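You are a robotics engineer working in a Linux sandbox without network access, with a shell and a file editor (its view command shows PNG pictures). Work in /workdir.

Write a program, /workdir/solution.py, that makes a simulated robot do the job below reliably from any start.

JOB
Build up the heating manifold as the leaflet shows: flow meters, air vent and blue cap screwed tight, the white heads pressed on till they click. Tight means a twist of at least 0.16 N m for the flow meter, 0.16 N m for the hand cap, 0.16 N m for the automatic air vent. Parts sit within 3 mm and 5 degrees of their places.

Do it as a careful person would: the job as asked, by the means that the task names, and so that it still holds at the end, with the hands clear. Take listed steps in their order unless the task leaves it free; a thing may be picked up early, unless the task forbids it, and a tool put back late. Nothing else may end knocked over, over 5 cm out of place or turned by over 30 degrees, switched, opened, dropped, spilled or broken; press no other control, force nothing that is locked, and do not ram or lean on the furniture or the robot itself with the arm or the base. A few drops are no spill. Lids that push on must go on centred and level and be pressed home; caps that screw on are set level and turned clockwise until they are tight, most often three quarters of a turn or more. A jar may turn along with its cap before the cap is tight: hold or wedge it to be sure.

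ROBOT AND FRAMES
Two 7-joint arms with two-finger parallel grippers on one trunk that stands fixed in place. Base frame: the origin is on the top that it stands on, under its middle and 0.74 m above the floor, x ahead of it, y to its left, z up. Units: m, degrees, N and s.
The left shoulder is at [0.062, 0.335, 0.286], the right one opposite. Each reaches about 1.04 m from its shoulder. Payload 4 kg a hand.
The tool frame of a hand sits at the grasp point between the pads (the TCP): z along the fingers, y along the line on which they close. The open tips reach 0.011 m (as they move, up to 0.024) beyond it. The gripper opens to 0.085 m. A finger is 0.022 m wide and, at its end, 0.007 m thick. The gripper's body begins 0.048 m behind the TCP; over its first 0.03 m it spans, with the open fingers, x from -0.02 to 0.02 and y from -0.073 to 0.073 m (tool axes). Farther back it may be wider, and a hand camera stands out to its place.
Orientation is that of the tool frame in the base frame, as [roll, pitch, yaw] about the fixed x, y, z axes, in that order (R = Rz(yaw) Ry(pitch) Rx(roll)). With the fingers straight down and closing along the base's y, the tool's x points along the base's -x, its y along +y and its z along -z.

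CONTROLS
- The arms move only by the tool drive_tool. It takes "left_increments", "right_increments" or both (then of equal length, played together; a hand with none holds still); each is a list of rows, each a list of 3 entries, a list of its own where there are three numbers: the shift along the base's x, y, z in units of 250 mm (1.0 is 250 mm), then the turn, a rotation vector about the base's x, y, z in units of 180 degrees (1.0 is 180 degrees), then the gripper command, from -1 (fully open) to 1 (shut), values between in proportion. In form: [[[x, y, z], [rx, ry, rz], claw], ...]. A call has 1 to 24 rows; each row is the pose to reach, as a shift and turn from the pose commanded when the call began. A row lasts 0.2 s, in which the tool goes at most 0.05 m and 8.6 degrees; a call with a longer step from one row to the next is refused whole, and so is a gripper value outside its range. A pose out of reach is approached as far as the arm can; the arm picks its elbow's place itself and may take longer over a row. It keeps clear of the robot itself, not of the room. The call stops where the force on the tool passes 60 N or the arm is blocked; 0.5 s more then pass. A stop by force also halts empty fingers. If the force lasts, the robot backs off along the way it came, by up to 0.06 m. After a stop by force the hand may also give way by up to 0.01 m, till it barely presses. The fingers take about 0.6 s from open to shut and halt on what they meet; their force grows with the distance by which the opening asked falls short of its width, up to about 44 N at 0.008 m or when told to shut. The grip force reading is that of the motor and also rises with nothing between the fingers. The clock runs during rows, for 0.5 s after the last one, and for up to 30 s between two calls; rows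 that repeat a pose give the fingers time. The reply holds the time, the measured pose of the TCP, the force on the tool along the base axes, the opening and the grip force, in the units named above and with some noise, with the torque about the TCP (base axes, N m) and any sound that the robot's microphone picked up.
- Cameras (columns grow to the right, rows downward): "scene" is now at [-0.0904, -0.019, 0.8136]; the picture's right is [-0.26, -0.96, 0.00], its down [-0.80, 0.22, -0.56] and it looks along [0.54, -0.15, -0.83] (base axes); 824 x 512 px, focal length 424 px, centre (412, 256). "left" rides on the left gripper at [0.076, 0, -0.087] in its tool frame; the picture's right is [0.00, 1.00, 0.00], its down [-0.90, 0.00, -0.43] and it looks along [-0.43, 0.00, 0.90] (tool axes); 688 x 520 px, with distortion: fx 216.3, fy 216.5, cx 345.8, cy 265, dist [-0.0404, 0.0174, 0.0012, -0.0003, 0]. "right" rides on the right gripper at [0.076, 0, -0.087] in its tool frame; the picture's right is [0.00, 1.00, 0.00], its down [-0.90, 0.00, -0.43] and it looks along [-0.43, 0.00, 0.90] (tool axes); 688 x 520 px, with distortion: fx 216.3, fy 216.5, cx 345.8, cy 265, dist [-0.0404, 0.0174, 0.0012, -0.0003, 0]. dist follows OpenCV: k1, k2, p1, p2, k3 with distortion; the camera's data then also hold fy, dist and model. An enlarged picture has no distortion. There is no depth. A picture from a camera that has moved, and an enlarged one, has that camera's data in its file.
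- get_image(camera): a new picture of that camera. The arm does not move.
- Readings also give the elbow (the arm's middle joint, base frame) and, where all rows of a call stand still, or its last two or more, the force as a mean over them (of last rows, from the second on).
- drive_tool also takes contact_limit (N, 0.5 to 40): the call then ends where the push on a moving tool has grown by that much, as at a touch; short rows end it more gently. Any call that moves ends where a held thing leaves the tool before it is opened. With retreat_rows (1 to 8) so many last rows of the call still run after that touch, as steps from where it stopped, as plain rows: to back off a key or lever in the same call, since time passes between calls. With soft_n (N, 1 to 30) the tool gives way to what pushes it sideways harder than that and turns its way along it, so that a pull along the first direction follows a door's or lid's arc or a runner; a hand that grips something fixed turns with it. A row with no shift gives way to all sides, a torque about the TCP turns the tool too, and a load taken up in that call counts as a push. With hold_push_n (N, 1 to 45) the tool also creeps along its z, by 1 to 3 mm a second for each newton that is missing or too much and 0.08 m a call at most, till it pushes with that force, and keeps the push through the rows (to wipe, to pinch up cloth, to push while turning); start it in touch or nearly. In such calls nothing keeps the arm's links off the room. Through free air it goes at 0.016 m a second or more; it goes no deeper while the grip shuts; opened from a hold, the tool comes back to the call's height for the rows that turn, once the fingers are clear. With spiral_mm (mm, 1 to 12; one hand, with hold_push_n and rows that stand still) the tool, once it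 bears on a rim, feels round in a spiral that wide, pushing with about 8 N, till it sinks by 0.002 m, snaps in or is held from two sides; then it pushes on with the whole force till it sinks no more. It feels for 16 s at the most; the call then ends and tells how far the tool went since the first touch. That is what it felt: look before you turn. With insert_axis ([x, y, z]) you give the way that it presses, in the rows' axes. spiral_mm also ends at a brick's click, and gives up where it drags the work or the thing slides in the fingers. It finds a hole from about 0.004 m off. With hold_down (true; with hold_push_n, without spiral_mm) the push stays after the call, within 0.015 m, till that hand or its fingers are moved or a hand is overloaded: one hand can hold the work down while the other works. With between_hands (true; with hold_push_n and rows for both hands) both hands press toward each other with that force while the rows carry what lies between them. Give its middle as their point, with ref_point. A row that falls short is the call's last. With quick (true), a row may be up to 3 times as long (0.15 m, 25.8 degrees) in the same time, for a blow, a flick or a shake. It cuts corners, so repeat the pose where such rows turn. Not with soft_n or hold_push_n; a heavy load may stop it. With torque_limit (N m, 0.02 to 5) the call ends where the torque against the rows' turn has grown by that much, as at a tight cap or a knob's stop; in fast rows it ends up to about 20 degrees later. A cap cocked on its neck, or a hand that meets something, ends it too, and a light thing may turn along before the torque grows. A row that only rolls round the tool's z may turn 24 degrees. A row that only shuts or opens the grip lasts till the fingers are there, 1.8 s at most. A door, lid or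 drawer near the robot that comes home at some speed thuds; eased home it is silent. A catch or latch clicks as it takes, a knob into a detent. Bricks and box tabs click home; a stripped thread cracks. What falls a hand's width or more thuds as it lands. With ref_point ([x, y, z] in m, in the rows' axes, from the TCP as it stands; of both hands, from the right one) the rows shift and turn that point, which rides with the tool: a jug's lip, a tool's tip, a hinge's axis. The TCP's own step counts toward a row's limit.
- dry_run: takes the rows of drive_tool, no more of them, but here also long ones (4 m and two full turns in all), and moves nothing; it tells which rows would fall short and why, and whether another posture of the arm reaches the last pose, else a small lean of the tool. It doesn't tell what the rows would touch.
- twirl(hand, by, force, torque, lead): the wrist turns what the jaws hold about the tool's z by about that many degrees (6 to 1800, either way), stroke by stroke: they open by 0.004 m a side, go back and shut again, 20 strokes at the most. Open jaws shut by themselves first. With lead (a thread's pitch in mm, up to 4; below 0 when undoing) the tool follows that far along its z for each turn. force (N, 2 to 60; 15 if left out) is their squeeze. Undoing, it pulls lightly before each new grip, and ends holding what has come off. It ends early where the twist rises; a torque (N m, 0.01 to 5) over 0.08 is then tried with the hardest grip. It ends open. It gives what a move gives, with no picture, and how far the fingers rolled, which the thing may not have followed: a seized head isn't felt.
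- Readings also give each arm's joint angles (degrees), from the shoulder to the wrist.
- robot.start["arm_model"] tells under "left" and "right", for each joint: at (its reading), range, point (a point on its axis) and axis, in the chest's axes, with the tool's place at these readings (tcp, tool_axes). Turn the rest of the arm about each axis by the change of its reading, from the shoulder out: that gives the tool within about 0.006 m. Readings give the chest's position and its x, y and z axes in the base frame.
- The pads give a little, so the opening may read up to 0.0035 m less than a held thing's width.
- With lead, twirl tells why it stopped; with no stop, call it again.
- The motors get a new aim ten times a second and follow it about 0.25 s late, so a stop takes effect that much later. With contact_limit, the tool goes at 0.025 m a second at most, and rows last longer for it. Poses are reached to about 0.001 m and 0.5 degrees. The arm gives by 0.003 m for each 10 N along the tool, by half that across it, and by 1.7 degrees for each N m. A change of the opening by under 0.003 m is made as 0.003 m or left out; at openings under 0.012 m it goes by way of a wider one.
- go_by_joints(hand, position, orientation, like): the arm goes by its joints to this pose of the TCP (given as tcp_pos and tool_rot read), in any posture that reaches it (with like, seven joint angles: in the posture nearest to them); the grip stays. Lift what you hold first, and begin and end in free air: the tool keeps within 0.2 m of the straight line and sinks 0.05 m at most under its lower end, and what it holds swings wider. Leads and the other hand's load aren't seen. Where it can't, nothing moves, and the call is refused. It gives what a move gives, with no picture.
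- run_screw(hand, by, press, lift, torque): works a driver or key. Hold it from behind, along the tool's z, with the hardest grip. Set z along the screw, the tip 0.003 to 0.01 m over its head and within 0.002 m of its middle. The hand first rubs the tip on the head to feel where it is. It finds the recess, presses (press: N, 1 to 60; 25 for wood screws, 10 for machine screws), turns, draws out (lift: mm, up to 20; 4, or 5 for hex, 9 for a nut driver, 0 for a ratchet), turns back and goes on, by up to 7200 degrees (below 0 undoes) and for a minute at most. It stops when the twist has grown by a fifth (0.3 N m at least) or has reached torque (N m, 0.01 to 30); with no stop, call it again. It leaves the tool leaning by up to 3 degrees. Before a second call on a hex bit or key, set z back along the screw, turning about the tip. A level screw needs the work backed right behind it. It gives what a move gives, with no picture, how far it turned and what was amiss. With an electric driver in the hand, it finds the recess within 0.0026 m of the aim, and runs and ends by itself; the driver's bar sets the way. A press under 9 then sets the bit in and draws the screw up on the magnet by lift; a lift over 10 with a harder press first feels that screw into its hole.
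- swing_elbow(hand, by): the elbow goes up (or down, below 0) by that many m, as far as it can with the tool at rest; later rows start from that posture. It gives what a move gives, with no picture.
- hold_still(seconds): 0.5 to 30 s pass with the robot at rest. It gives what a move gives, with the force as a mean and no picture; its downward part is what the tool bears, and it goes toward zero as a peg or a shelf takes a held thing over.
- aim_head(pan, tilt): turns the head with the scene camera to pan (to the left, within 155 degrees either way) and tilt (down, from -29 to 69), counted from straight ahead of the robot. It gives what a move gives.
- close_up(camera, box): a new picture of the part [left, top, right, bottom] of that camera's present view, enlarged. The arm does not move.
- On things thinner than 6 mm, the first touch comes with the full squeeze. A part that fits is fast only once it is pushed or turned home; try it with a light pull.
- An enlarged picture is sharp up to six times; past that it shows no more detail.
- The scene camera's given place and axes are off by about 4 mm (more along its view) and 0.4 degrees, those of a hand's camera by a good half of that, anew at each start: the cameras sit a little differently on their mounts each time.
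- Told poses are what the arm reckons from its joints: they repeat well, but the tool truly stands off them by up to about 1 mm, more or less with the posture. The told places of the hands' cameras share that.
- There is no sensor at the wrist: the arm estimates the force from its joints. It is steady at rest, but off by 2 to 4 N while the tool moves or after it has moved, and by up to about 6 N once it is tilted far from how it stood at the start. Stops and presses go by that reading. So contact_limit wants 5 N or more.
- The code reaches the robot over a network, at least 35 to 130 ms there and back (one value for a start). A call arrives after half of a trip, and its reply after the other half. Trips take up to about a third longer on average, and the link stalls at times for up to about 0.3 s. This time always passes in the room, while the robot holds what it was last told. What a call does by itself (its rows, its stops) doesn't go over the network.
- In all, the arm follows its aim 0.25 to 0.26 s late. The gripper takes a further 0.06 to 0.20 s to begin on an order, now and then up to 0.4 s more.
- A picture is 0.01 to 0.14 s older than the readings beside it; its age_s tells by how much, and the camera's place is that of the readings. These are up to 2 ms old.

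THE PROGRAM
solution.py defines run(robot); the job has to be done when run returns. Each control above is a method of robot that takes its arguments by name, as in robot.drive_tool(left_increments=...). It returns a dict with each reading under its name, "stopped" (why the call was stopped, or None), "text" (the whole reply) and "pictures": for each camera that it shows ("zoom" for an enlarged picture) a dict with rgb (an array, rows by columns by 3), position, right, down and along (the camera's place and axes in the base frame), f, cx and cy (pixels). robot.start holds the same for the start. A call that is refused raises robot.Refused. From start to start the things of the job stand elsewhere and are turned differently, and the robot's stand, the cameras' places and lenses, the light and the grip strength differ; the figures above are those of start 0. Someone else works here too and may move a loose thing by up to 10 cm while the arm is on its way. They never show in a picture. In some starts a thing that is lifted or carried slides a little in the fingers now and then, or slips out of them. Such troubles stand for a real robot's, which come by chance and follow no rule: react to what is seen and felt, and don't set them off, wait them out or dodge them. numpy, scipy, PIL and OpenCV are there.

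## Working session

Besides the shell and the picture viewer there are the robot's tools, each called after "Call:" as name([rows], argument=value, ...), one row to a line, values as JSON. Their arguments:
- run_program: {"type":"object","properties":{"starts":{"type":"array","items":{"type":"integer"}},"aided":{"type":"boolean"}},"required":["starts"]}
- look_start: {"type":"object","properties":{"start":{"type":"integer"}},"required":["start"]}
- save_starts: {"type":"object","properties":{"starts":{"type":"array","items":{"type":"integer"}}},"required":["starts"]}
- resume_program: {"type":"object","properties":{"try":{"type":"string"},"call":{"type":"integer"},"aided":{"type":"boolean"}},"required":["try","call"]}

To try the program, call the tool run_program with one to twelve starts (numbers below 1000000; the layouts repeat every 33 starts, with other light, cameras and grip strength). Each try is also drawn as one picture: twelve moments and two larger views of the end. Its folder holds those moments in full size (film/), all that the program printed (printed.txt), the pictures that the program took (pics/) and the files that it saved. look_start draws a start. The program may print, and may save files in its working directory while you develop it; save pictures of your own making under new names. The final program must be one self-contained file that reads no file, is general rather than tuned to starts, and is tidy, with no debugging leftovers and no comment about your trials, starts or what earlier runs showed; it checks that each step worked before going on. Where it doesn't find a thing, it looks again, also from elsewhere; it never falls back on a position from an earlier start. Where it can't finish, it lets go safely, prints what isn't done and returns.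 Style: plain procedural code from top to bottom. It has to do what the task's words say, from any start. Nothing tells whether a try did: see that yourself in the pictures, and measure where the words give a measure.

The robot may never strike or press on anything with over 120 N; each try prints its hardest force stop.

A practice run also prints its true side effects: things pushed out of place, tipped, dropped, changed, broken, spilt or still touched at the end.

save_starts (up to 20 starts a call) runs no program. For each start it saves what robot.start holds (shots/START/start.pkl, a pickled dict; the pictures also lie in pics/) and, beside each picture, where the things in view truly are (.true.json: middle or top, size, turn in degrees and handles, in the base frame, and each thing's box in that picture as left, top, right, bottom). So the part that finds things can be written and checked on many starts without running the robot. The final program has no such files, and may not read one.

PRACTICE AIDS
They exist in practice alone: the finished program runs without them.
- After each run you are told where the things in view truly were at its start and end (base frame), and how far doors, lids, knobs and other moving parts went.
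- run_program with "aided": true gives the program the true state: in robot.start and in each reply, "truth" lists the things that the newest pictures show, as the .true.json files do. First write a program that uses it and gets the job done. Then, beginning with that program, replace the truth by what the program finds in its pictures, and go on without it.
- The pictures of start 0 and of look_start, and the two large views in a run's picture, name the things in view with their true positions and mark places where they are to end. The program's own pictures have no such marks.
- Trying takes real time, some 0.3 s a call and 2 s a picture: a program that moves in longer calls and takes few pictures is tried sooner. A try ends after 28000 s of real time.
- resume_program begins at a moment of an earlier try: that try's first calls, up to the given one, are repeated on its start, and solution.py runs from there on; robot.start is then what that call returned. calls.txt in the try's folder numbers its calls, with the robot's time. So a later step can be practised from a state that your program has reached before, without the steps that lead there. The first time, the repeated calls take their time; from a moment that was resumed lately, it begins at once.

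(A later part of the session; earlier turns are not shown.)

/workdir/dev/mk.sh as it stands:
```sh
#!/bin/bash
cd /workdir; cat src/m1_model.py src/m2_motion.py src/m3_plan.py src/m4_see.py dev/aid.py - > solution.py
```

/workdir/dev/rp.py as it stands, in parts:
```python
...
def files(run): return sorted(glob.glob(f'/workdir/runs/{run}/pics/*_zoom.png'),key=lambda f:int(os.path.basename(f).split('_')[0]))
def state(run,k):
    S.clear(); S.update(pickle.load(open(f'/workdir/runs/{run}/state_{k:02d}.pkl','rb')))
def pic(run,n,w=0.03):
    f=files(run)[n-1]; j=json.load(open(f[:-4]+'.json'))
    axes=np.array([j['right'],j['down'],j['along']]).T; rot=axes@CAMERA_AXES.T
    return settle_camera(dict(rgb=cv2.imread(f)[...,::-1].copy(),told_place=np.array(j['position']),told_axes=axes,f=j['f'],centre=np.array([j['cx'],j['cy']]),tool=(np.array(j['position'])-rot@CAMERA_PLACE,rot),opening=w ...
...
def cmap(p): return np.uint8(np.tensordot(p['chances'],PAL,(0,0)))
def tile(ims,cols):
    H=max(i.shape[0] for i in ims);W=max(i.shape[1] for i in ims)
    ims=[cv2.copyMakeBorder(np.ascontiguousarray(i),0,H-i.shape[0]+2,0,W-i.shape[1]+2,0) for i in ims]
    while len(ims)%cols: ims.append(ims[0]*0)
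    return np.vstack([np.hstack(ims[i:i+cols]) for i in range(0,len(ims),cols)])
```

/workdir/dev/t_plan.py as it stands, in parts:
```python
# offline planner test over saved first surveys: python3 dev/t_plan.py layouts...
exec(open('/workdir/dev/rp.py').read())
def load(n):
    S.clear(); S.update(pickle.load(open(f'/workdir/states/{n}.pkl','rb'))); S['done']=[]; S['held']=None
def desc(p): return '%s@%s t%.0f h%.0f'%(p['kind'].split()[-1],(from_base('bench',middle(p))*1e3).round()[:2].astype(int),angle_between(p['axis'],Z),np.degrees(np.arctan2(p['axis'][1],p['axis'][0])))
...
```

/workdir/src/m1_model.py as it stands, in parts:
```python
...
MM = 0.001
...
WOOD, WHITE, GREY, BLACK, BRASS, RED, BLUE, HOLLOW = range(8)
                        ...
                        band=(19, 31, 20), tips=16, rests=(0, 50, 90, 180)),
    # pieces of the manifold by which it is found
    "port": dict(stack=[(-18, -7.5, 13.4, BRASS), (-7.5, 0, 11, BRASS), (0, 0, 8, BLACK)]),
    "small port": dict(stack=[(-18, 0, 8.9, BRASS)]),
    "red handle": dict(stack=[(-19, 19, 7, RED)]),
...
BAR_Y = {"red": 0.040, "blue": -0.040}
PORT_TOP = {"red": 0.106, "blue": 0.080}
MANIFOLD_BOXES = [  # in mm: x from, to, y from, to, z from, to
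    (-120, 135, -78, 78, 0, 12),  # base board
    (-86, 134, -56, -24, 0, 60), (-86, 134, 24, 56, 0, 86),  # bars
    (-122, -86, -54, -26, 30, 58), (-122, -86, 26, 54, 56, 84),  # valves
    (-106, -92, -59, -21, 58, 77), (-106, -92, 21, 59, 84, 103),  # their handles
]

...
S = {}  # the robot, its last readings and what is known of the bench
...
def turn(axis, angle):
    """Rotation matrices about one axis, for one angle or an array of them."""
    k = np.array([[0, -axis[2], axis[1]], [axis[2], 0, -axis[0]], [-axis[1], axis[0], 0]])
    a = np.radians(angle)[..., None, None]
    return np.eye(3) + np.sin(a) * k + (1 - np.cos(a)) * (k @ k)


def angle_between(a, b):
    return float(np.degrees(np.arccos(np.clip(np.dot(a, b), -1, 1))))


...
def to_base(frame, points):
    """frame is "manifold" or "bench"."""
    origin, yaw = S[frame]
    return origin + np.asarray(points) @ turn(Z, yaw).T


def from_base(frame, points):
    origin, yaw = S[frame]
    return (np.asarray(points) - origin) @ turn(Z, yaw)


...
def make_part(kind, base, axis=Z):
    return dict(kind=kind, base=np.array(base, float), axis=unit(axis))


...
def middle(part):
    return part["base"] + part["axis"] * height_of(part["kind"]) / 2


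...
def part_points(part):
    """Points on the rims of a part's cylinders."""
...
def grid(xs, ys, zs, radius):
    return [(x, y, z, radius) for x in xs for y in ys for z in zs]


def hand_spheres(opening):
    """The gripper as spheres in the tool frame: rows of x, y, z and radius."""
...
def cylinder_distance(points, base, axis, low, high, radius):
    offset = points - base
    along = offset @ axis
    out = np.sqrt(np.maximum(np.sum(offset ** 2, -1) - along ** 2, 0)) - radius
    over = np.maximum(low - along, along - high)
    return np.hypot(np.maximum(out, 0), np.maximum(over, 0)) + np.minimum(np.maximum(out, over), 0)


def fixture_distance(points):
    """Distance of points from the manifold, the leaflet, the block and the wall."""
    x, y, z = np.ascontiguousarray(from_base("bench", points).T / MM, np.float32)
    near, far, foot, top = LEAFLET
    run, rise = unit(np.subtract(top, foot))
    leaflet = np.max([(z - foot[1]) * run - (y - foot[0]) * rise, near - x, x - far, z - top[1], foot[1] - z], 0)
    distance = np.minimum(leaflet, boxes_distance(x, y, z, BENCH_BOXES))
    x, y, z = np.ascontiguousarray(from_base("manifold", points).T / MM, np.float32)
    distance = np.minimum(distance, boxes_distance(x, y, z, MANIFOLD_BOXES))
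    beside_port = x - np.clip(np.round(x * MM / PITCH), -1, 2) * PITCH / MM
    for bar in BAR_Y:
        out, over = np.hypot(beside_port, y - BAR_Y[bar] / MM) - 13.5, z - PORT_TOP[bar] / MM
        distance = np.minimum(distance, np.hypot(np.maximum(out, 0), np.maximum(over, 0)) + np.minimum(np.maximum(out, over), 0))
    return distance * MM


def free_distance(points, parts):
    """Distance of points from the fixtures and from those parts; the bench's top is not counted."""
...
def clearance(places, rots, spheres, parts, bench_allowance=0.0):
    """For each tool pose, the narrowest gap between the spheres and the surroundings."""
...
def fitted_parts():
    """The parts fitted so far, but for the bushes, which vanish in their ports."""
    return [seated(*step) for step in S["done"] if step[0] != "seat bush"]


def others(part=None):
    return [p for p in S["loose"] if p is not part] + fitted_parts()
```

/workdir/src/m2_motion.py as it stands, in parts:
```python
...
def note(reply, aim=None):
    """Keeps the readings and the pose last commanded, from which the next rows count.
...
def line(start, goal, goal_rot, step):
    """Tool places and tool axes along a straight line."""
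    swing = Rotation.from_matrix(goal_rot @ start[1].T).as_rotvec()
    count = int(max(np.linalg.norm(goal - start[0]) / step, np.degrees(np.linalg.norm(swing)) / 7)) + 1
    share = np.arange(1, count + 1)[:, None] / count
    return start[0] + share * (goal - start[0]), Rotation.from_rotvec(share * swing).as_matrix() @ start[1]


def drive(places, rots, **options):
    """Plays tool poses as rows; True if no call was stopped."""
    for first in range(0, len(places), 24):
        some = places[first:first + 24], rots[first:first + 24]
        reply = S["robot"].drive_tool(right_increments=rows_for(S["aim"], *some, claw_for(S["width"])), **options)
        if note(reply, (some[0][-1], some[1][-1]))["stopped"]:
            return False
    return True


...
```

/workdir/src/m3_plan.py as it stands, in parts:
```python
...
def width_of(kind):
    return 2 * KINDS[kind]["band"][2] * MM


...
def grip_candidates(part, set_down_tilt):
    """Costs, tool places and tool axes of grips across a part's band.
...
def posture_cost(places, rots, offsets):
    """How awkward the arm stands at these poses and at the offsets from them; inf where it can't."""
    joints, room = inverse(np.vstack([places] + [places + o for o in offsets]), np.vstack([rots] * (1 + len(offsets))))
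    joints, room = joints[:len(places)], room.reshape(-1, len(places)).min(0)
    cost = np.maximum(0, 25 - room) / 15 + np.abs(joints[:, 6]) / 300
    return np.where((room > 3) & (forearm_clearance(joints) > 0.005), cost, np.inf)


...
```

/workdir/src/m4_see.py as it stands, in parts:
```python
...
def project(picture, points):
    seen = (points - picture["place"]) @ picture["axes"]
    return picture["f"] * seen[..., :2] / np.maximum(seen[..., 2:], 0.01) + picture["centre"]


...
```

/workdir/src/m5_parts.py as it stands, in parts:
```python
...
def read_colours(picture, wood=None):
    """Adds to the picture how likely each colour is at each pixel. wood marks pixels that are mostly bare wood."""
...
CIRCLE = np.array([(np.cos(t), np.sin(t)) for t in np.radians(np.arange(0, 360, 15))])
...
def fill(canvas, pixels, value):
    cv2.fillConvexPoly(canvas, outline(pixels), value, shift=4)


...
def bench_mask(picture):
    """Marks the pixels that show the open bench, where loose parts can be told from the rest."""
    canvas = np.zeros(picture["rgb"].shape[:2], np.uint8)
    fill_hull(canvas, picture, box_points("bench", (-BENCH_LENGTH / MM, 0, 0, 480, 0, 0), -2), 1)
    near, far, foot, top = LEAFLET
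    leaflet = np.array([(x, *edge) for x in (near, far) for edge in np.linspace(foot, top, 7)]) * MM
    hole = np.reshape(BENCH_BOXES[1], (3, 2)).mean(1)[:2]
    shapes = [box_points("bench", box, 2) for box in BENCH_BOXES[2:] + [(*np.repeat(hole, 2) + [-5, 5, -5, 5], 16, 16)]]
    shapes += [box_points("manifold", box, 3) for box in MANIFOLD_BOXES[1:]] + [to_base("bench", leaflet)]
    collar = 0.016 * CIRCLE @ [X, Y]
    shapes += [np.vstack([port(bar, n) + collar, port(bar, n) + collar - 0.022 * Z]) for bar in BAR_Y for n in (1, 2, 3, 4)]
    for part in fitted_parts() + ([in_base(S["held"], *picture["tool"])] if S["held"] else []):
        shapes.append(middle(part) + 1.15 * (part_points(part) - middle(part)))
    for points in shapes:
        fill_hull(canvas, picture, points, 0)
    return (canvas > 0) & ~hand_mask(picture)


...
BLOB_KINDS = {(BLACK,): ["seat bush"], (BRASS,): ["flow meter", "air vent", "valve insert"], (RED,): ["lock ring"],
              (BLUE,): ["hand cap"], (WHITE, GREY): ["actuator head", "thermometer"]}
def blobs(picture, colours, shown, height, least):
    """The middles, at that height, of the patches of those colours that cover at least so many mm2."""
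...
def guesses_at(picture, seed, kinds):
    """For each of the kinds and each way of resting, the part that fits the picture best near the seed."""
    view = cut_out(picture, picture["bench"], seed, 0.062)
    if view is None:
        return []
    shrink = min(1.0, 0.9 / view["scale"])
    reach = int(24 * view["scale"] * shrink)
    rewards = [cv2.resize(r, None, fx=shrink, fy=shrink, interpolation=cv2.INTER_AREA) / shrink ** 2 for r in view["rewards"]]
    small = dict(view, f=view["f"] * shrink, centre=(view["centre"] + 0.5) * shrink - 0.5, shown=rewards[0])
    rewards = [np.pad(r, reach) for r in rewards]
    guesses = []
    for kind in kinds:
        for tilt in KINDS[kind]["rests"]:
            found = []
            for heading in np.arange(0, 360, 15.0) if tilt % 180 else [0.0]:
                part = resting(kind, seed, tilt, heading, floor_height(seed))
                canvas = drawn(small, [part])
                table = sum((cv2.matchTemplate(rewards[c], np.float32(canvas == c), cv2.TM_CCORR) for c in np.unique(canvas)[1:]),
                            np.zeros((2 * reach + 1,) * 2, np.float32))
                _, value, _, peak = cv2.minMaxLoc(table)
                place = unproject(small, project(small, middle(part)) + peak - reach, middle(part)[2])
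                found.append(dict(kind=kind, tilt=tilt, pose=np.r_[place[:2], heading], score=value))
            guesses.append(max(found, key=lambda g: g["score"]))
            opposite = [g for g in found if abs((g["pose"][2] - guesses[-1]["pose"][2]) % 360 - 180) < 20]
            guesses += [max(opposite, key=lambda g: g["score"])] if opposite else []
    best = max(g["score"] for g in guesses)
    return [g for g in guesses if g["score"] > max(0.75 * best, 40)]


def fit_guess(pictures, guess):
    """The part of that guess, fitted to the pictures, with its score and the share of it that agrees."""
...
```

View /tmp/m.png

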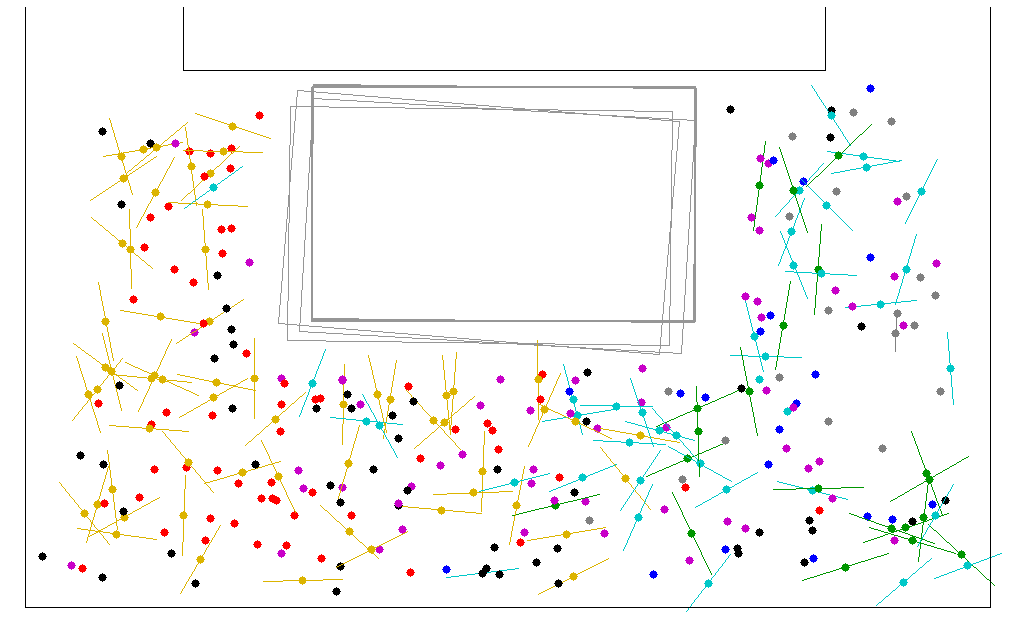

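```bash
cd /workdir; cat > /tmp/t3.py <<'E'
exec(open('/workdir/dev/rp.py').read())
run='032_start11'; state(run,0); n=len(files(run)); P=np.array([0.562,-0.27,0.011]); ims=[]
pics=[pic(run,i,0.0) for i in range(n-7,n+1)]
for p in pics:
    p['bench']=bench_mask(p); read_colours(p,p['bench']); u,v=project(p,P).astype(int)
    if 0<u<p['rgb'].shape[1] and 0<v<p['rgb'].shape[0]:
        s=np.s_[max(v-120,0):v+120,max(u-120,0):u+120]
        ims+= [p['rgb'][s][...,::-1],(cmap(p)*(0.5+0.5*p['bench'][...,None])).astype(np.uint8)[s]]
        print([ (s*1e3).round() for s in blobs(p,(BRASS,),p['bench'],0.015,60) if np.linalg.norm(s-P)<0.07])
        for g in guesses_at(p,P,BLOB_KINDS[(BRASS,)]): 
            f=fit_guess(pics[:pics.index(p)+1] if 0 else [p],g); print('  ',g['kind'],g['tilt'],g['pose'],round(g['score']),f and (round(f['score']),round(f['quality'],2),round(f['sharp'],2)))
cv2.imwrite('/tmp/m.png',tile(ims,4))
E
sed -i 's/pics\[:pics.index(p)+1\] if 0 else //' /tmp/t3.py; python3 /tmp/t3.py
```

```text
[array([ 563., -266.,   15.]), array([ 566., -321.,   15.])]
   flow meter 180 [ 0.56 -0.3   0.  ] 968 None
   air vent 90 [ 0.58 -0.31 45.  ] 883 (1858, np.float64(0.83), np.float64(0.42))
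[array([ 494., -264.,   15.]), array([ 566., -266.,   15.]), array([ 564., -322.,   15.])]
   flow meter 180 [ 0.57 -0.3   0.  ] 901 None
[array([ 564., -321.,   15.]), array([ 564., -271.,   15.])]
   flow meter 101 [  0.55  -0.3  120.  ] 330 None
[array([ 568., -320.,   15.]), array([ 561., -271.,   15.])]
   flow meter 101 [  0.55  -0.3  105.  ] 455 None
```

View /tmp/m.png

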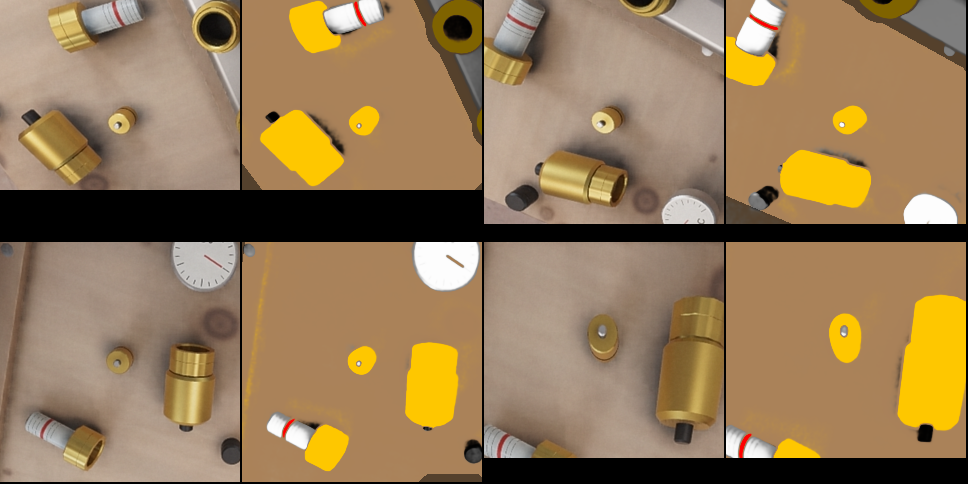

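```bash
cd /workdir; cat > /tmp/t4.py <<'E'
exec(open('/workdir/dev/rp.py').read())
run='032_start11'; state(run,0); n=len(files(run)); ims=[]
def circ(im,p,x,y,z,r,c):
    P=to_base('manifold',(np.array([x,y,z])+r*CIRCLE@[Y,Z])*MM); cv2.polylines(im,[np.int32(project(p,P)*3*16+16)],True,c,1,cv2.LINE_AA,4)
def box(im,p,b,c):
    P=project(p,to_base('manifold',np.array(grid(b[:2],b[2:4],b[4:],0))[:,:3]*MM))*3+1
    for i in range(8):
        for k in (1,2,4):
            if not i&k: cv2.line(im,tuple(np.int32(P[i]*16)),tuple(np.int32(P[i|k]*16)),c,1,cv2.LINE_AA,4)
for i,t in ((n-7,(-105,0,60)),(n,(-105,0,60)),(n-1,(-105,0,60)),(n-4,(125,0,50))):
    p=pic(run,i,0.0); im=cv2.resize(p['rgb'][...,::-1],None,fx=3,fy=3,interpolation=cv2.INTER_CUBIC)
    for b in MANIFOLD_BOXES: box(im,p,b,(0,255,0))
    u,v=(project(p,to_base('manifold',np.array(t)*MM))*3).astype(int)
    ims.append(im[max(v-260,0):v+260,max(u-330,0):u+330])
cv2.imwrite('/tmp/m.png',tile(ims,2))
E
python3 /tmp/t4.py
```

```text
(no output)
```

View /tmp/m.png

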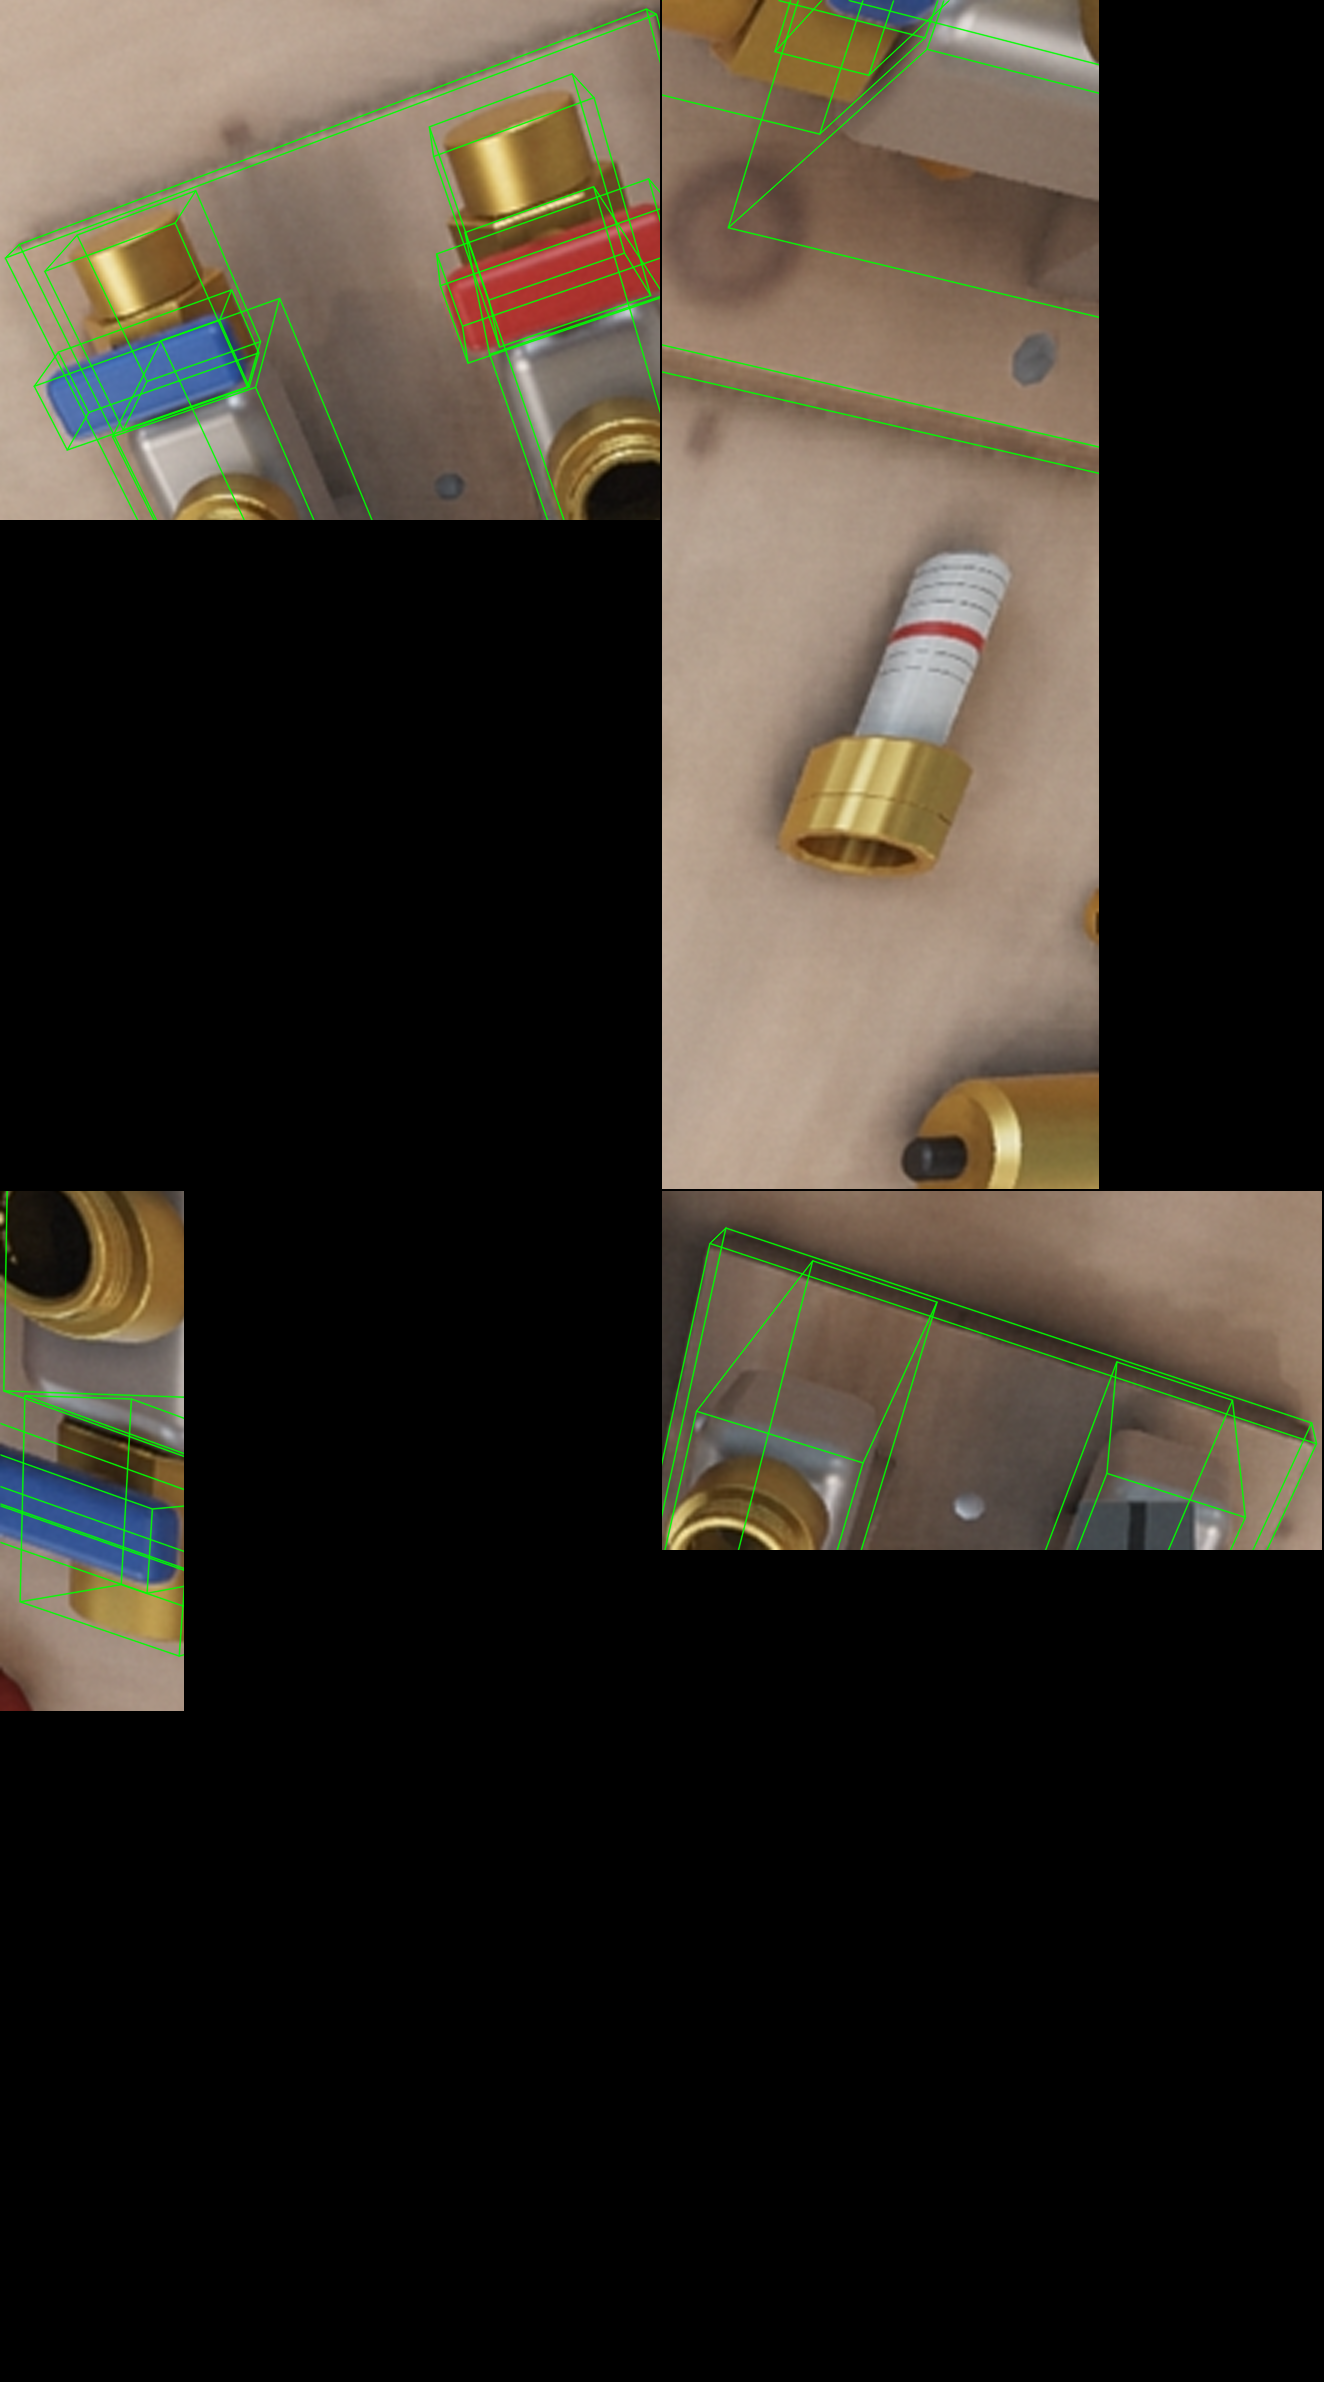

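```bash
cd /workdir; cat > /tmp/t4.py <<'E'
exec(open('/workdir/dev/rp.py').read())
run='031_start14'; state(run,8); ims=[]
def circ(im,p,x,y,z,r,c,k):
    P=to_base('manifold',(np.array([x,y,z])+r*CIRCLE@[Y,Z])*MM); cv2.polylines(im,[np.int32((project(p,P)+.5)*k*16)],True,c,1,cv2.LINE_AA,4)
for i,k in ((73,1),(74,2.5)):
    p=pic(run,i,0.0); im=cv2.resize(p['rgb'][...,::-1],None,fx=k,fy=k,interpolation=cv2.INTER_CUBIC)
    for y,z in ((40,70),(-40,44)):
        circ(im,p,-120,y,z,12,(0,255,0),k); circ(im,p,-107,y,z,17,(255,255,0),k)
    for y,z in ((358,76),(358,60)):
        e=project(p,to_base('bench',np.array([(-538,y,z),(-400,y,z)])*MM))*k; cv2.line(im,tuple(np.int32(e[0])),tuple(np.int32(e[1])),(0,255,0),1)
    u,v=(project(p,to_base('manifold',np.array((-120,30,60))*MM))*k).astype(int)
    ims.append(im[max(v-200,0):v+250,max(u-400,0):u+300])
cv2.imwrite('/tmp/m.png',tile(ims,2))
E
python3 /tmp/t4.py
```

```text
(no output)
```

View /tmp/m.png

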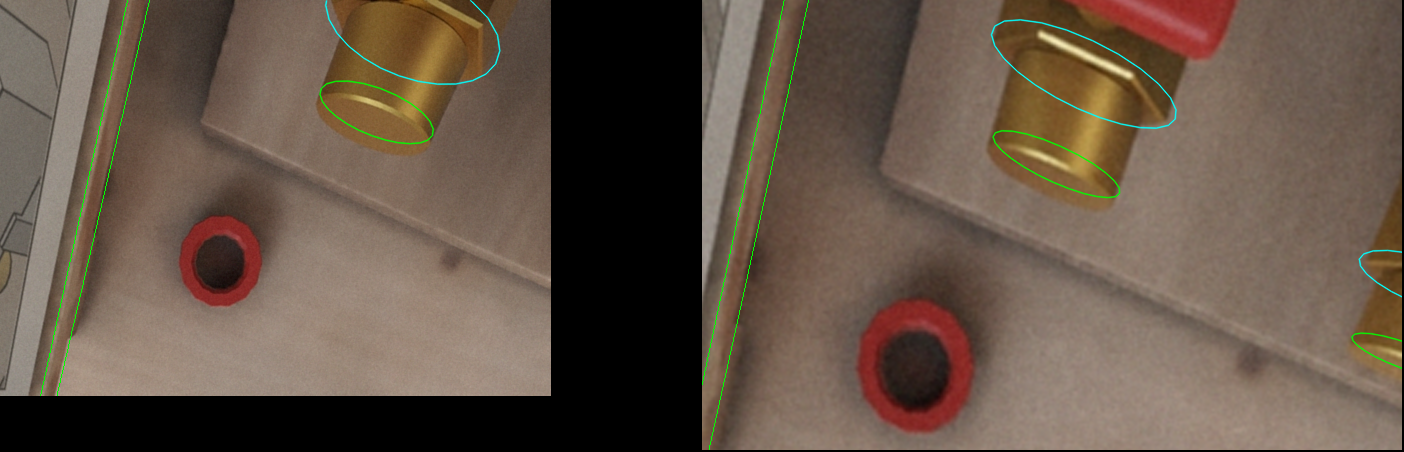

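```bash
cd /workdir; cp -r src src_031; python3 - <<'E'
import re
def sub(f,a,b,n=1):
    s=open(f).read(); assert s.count(a)>=1,(f,a); s=s.replace(a,b) if n==0 else s.replace(a,b,n); open(f,'w').write(s)
f='src/m1_model.py'
sub(f,'''    # pieces of the manifold by which it is found
''','''    # pieces of the manifold
    "valve": dict(stack=[(0, 15, 12.5, BRASS), (15, 36, 17, BRASS)]),
''')
sub(f,'''    (-122, -86, -54, -26, 30, 58), (-122, -86, 26, 54, 56, 84),  # valves
    (-106, -92, -59, -21, 58, 77), (-106, -92, 21, 59, 84, 103),  # their handles
''','''    (-106, -92, -59, -21, 58, 77), (-106, -92, 21, 59, 84, 103),  # valve handles
''')
sub(f,'''    """Distance of points from the manifold, the leaflet, the block and the wall."""''','''    """Distance of points from the manifold, the leaflet, the block, the wall and the arm's own foot."""''')
sub(f,'''    return distance * MM

''','''    return np.minimum(distance * MM, cylinder_distance(points, S["arm"]["point"][1] * [1, 1, 0], Z, 0, 0.3, 0.1))

''')
sub(f,'''def others(part=None):
    return [p for p in S["loose"] if p is not part] + fitted_parts()
''','''def valves():
    along = turn(Z, S["manifold"][1]) @ X
    return [make_part("valve", to_base("manifold", [-0.122, BAR_Y[bar], PORT_TOP[bar] - 0.036]), along) for bar in BAR_Y]


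def others(*parts):
    """All that stands in the way, but for the fixtures and for those parts."""
    return [p for p in S["loose"] if not any(p is part for part in parts)] + fitted_parts() + valves()
''')
f='src/m5_parts.py'
sub(f,'for part in fitted_parts() + ([in_base','for part in fitted_parts() + valves() + ([in_base')
sub(f,'''                _, value, _, peak = cv2.minMaxLoc(table)
''','''                covers_seed = np.zeros(table.shape, np.uint8)
                fill(covers_seed, reach + project(small, seed) - project(small, part_points(part)), 1)
                _, value, _, peak = cv2.minMaxLoc(table, covers_seed)
''')
f='src/m2_motion.py'
sub(f,'''    """Plays tool poses as rows; True if no call was stopped."""''','''    """Plays tool poses as rows; True if no call was stopped or fell short."""''')
sub(f,'''        if note(reply, (some[0][-1], some[1][-1]))["stopped"]:''','''        if note(reply, (some[0][-1], some[1][-1]))["stopped"] or "out of reach" in reply["text"]:''')
E
python3 dev/t_plan.py 9 14 17; cat dev/t_survey.py | head -30
```

```text
9 17 15s bush@[-106  331] t0 h0:U | bush@[-591   95] t0 h0:U | meter@[-476  126] t101 h-139:LU | meter@[-532  294] t101 h-82:LU | ring@[-536   93] t0 h0:U | head@[-240  110] t90 h177:LU
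14 17 16s bush@[-106  313] t0 h0:U | meter@[-412   38] t101 h27:LU | meter@[-534   97] t101 h130:LU | meter@[-556  277] t101 h-118:LU | ring@[-594  136] t0 h0:U | ring@[-487  328] t0 h0: FAIL | insert@[-613   28] t0 h0:U | cap@[-80 234] t0 h0:U | head@[-176   78] t90 h29:LU
17 17 15s bush@[-173  332] t0 h0: FAIL | meter@[-276  124] t101 h-26:LU | meter@[-428   96] t101 h-106:LU | ring@[-605   26] t0 h0:U | head@[-36  61] t90 h60:LU
exec(open('/workdir/dev/lab.py').read())
PAL=np.array([(0,0,0),(255,255,255),(120,120,120),(60,0,90),(255,200,0),(255,0,0),(0,90,255),(0,255,0)],np.uint8)
def overlay(p,parts):
    im=p['rgb'].copy()
    if 'bench' in p: im[~p['bench']]//=2
    for q in parts:
        c=np.zeros(im.shape[:2],np.uint8); draw_part(c,p,q)
        e=(cv2.dilate(c,np.ones((2,2)))!=cv2.erode(c,np.ones((2,2)))); im[e]=(0,255,0)
        u=project(p,middle(q)); cv2.putText(im,'%s %.2f'%(q['kind'].split()[-1][:5],q.get('quality',0)),(int(u[0])+15,int(u[1])-15),0,0.5,(255,255,0),1)
    return im
if __name__=='__main__':
  for s in [int(a) for a in sys.argv[1:]] or STARTS:
    D=data(s); S.pop('wood',None); t0=time.time(); renew_parts(D['survey']); t=time.time()-t0
    out=[]; errs=[]; used=set()
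    for q in D['parts']:
        c=[p for p in S['loose'] if np.linalg.norm(middle(p)-middle(q))<0.012]
        if not c: out.append('MISS '+q['kind']); continue
        p=c[0]; used.add(id(p))
        if p['kind']!=q['kind'] or abs(angle_between(p['axis'],Z)-angle_between(q['axis'],Z))>10: out.append('WRONG %s>%s %.0f'%(q['kind'],p['kind'],angle_between(p['axis'],Z)))
        errs.append((middle(p)-middle(q))[:2]*1e3)
    errs=np.array(errs)
    out+=['+%s %.0f q%.2f s%.2f'%(p['kind'][-5:],angle_between(p['axis'],Z),p['quality'],p['sharp']) for p in S['loose'] if id(p) not in used]
    print(s,'%.1fs'%t,'err',errs.mean(0).round(1),errs.std(0).round(1),np.abs(errs).max().round(1),'minq %.2f mins %.2f'%tuple(min(p[k] for p in S['loose'] if id(p) in used) for k in('quality','sharp')),out,flush=True)
    cv2.imwrite('/workdir/pics/sv%d.png'%s,cv2.resize(tile([overlay(p,S['loose']) for p in D['survey']],3),None,fx=0.8,fy=0.8,interpolation=cv2.INTER_AREA)[...,::-1])
```

```bash
cd /workdir; cat > /tmp/t5.py <<'E'
exec(open('/workdir/dev/t_plan.py').read().split("if __name__")[0])
def why(p,obs):
  for sdt in (None,0):
    f=grip_candidates(p,sdt)
    c,P,R=(np.array([x[i] for x in f]) for i in range(3))
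    sp=hand_spheres(width_of(p['kind'])+0.004)
    m2=np.min([clearance(P-s*0.06*R[:,:,2],R,sp,obs,0.008) for s in (0,.25,.6,1)],0)
    pc=posture_cost(P,R,[-0.06*R[:,:,2]]); ok=np.flatnonzero(np.isfinite(pc))
    for i in ok[np.argsort(-m2[ok])[:3]]:
        pts=P[i]+sp[:,:3]@R[i].T; d=free_distance(pts,obs)-sp[:,3]; w=np.argsort(d)[:4]
        print(sdt,'m %.1f lean %.0f from %.0f'%(m2[i]*1e3,angle_between(R[i][:,2],-Z),np.degrees(np.arctan2(-R[i][1,2],-R[i][0,2]))),R[i][:,0])
        for k in w: print('      %.1f'%(d[k]*1e3),(sp[k]*1e3).round(),(from_base('bench',pts[k])*1e3).round())
for n,xy in ((14,(-487,328)),(17,(-173,332))):
    load(n); p=min(S['loose'],key=lambda p:np.linalg.norm(from_base('bench',middle(p))[:2]*1e3-xy)); print(n,desc(p))
    why(p,valves())
E
python3 /tmp/t5.py
```

```text
14 ring@[-487  328] t0 h0
None m -3.7 lean 0 from 180 [ 0.41 -0.91  0.  ]
      -3.7 [ -8. -50. -49.   7.] [-444.  355.   78.]
      0.3 [ -8. -41. -28.   7.] [-453.  352.   56.]
      0.6 [-42.  -6. -95.  16.] [-498.  369.  124.]
      1.4 [ 12. -25. -88.  24.] [-459.  327.  117.]
None m -4.5 lean 0 from 180 [ 0.41 -0.91  0.  ]
      -4.5 [ -8. -50. -49.   7.] [-444.  355.   76.]
      -0.7 [-42.  -6. -95.  16.] [-498.  369.  121.]
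      0.1 [ 12. -25. -88.  24.] [-459.  327.  114.]
      1.8 [ -8. -41. -28.   7.] [-453.  352.   54.]
None m -4.5 lean 0 from 180 [ 0.21 -0.98  0.  ]
      -2.6 [  8. -59. -71.   7.] [-427.  332.  100.]
      -1.0 [  8. -50. -49.   7.] [-436.  330.   78.]
      -0.7 [-42.  -6. -95.  16.] [-490.  370.  124.]
      0.1 [ 10. -30. -59.  11.] [-455.  324.   88.]
0 m -3.5 lean 10 from -66 [ 0.4  -0.9  -0.17]
      -3.5 [ 12. -25. -88.  24.] [-455.  317.  114.]
      -0.2 [ 10. -30. -59.  11.] [-453.  326.   86.]
      -0.1 [ -8. -41. -28.   7.] [-452.  351.   58.]
      0.4 [ -8. -50. -49.   7.] [-443.  352.   80.]
0 m -3.7 lean 0 from 180 [ 0.41 -0.91  0.  ]
      -3.7 [ -8. -50. -49.   7.] [-444.  355.   78.]
      0.3 [ -8. -41. -28.   7.] [-453.  352.   56.]
      0.6 [-42.  -6. -95.  16.] [-498.  369.  124.]
      1.4 [ 12. -25. -88.  24.] [-459.  327.  117.]
0 m -4.5 lean 0 from 180 [ 0.41 -0.91  0.  ]
      -4.5 [ -8. -50. -49.   7.] [-444.  355.   76.]
      -0.7 [-42.  -6. -95.  16.] [-498.  369.  121.]
      0.1 [ 12. -25. -88.  24.] [-459.  327.  114.]
      1.8 [ -8. -41. -28.   7.] [-453.  352.   54.]
17 bush@[-173  332] t0 h0
None m -3.8 lean 0 from 0 [-0.41 -0.91  0.  ]
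      -3.8 [ 12.  25. -88.  24.] [-200.  332.  121.]
      -3.6 [ -8.  47. -48.   7.] [-212.  359.   81.]
      -3.1 [ -8.  36. -27.   7.] [-202.  354.   60.]
      -1.1 [-42.   6. -95.  16.] [-161.  373.  128.]
None m -6.2 lean 0 from 0 [-0.21 -0.98  0.  ]
      -6.2 [ 12.  25. -88.  24.] [-200.  326.  121.]
      -3.9 [ 10.  30. -59.  11.] [-204.  329.   92.]
      -2.4 [-42.   6. -95.  16.] [-170.  375.  128.]
      -0.9 [ 10.  15. -59.  11.] [-189.  326.   92.]
None m -7.9 lean 0 from 0 [ 0. -1.  0.]
      -7.9 [  8.  36. -27.   7.] [-208.  324.   60.]
      -7.9 [  8.  47. -48.   7.] [-220.  324.   81.]
      -7.1 [ 12.  25. -88.  24.] [-198.  320.  121.]
      -6.2 [ 10.  30. -59.  11.] [-203.  322.   92.]
0 m -3.8 lean 0 from 0 [-0.41 -0.91  0.  ]
      -3.8 [ 12.  25. -88.  24.] [-200.  332.  121.]
      -3.6 [ -8.  47. -48.   7.] [-212.  359.   81.]
      -3.1 [ -8.  36. -27.   7.] [-202.  354.   60.]
      -1.1 [-42.   6. -95.  16.] [-161.  373.  128.]
0 m -4.2 lean 40 from -66 [ 0.31 -0.7  -0.64]
      -4.2 [ -8.  36. -27.   7.] [-195.  294.   54.]
      -0.1 [  0.  36. -27.   7.] [-192.  289.   49.]
      2.3 [-7. 24. 17.  0.] [-195.  324.   20.]
      5.0 [  8.  58. -68.   7.] [-200.  250.   76.]
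0 m -4.2 lean 40 from -66 [-0.31  0.7   0.64]
      -4.2 [  8. -36. -27.   7.] [-195.  294.   54.]
      -0.1 [  0. -36. -27.   7.] [-192.  289.   49.]
      2.3 [  7. -24.  17.   0.] [-195.  324.   20.]
      5.0 [ -8. -58. -68.   7.] [-200.  250.   76.]
```

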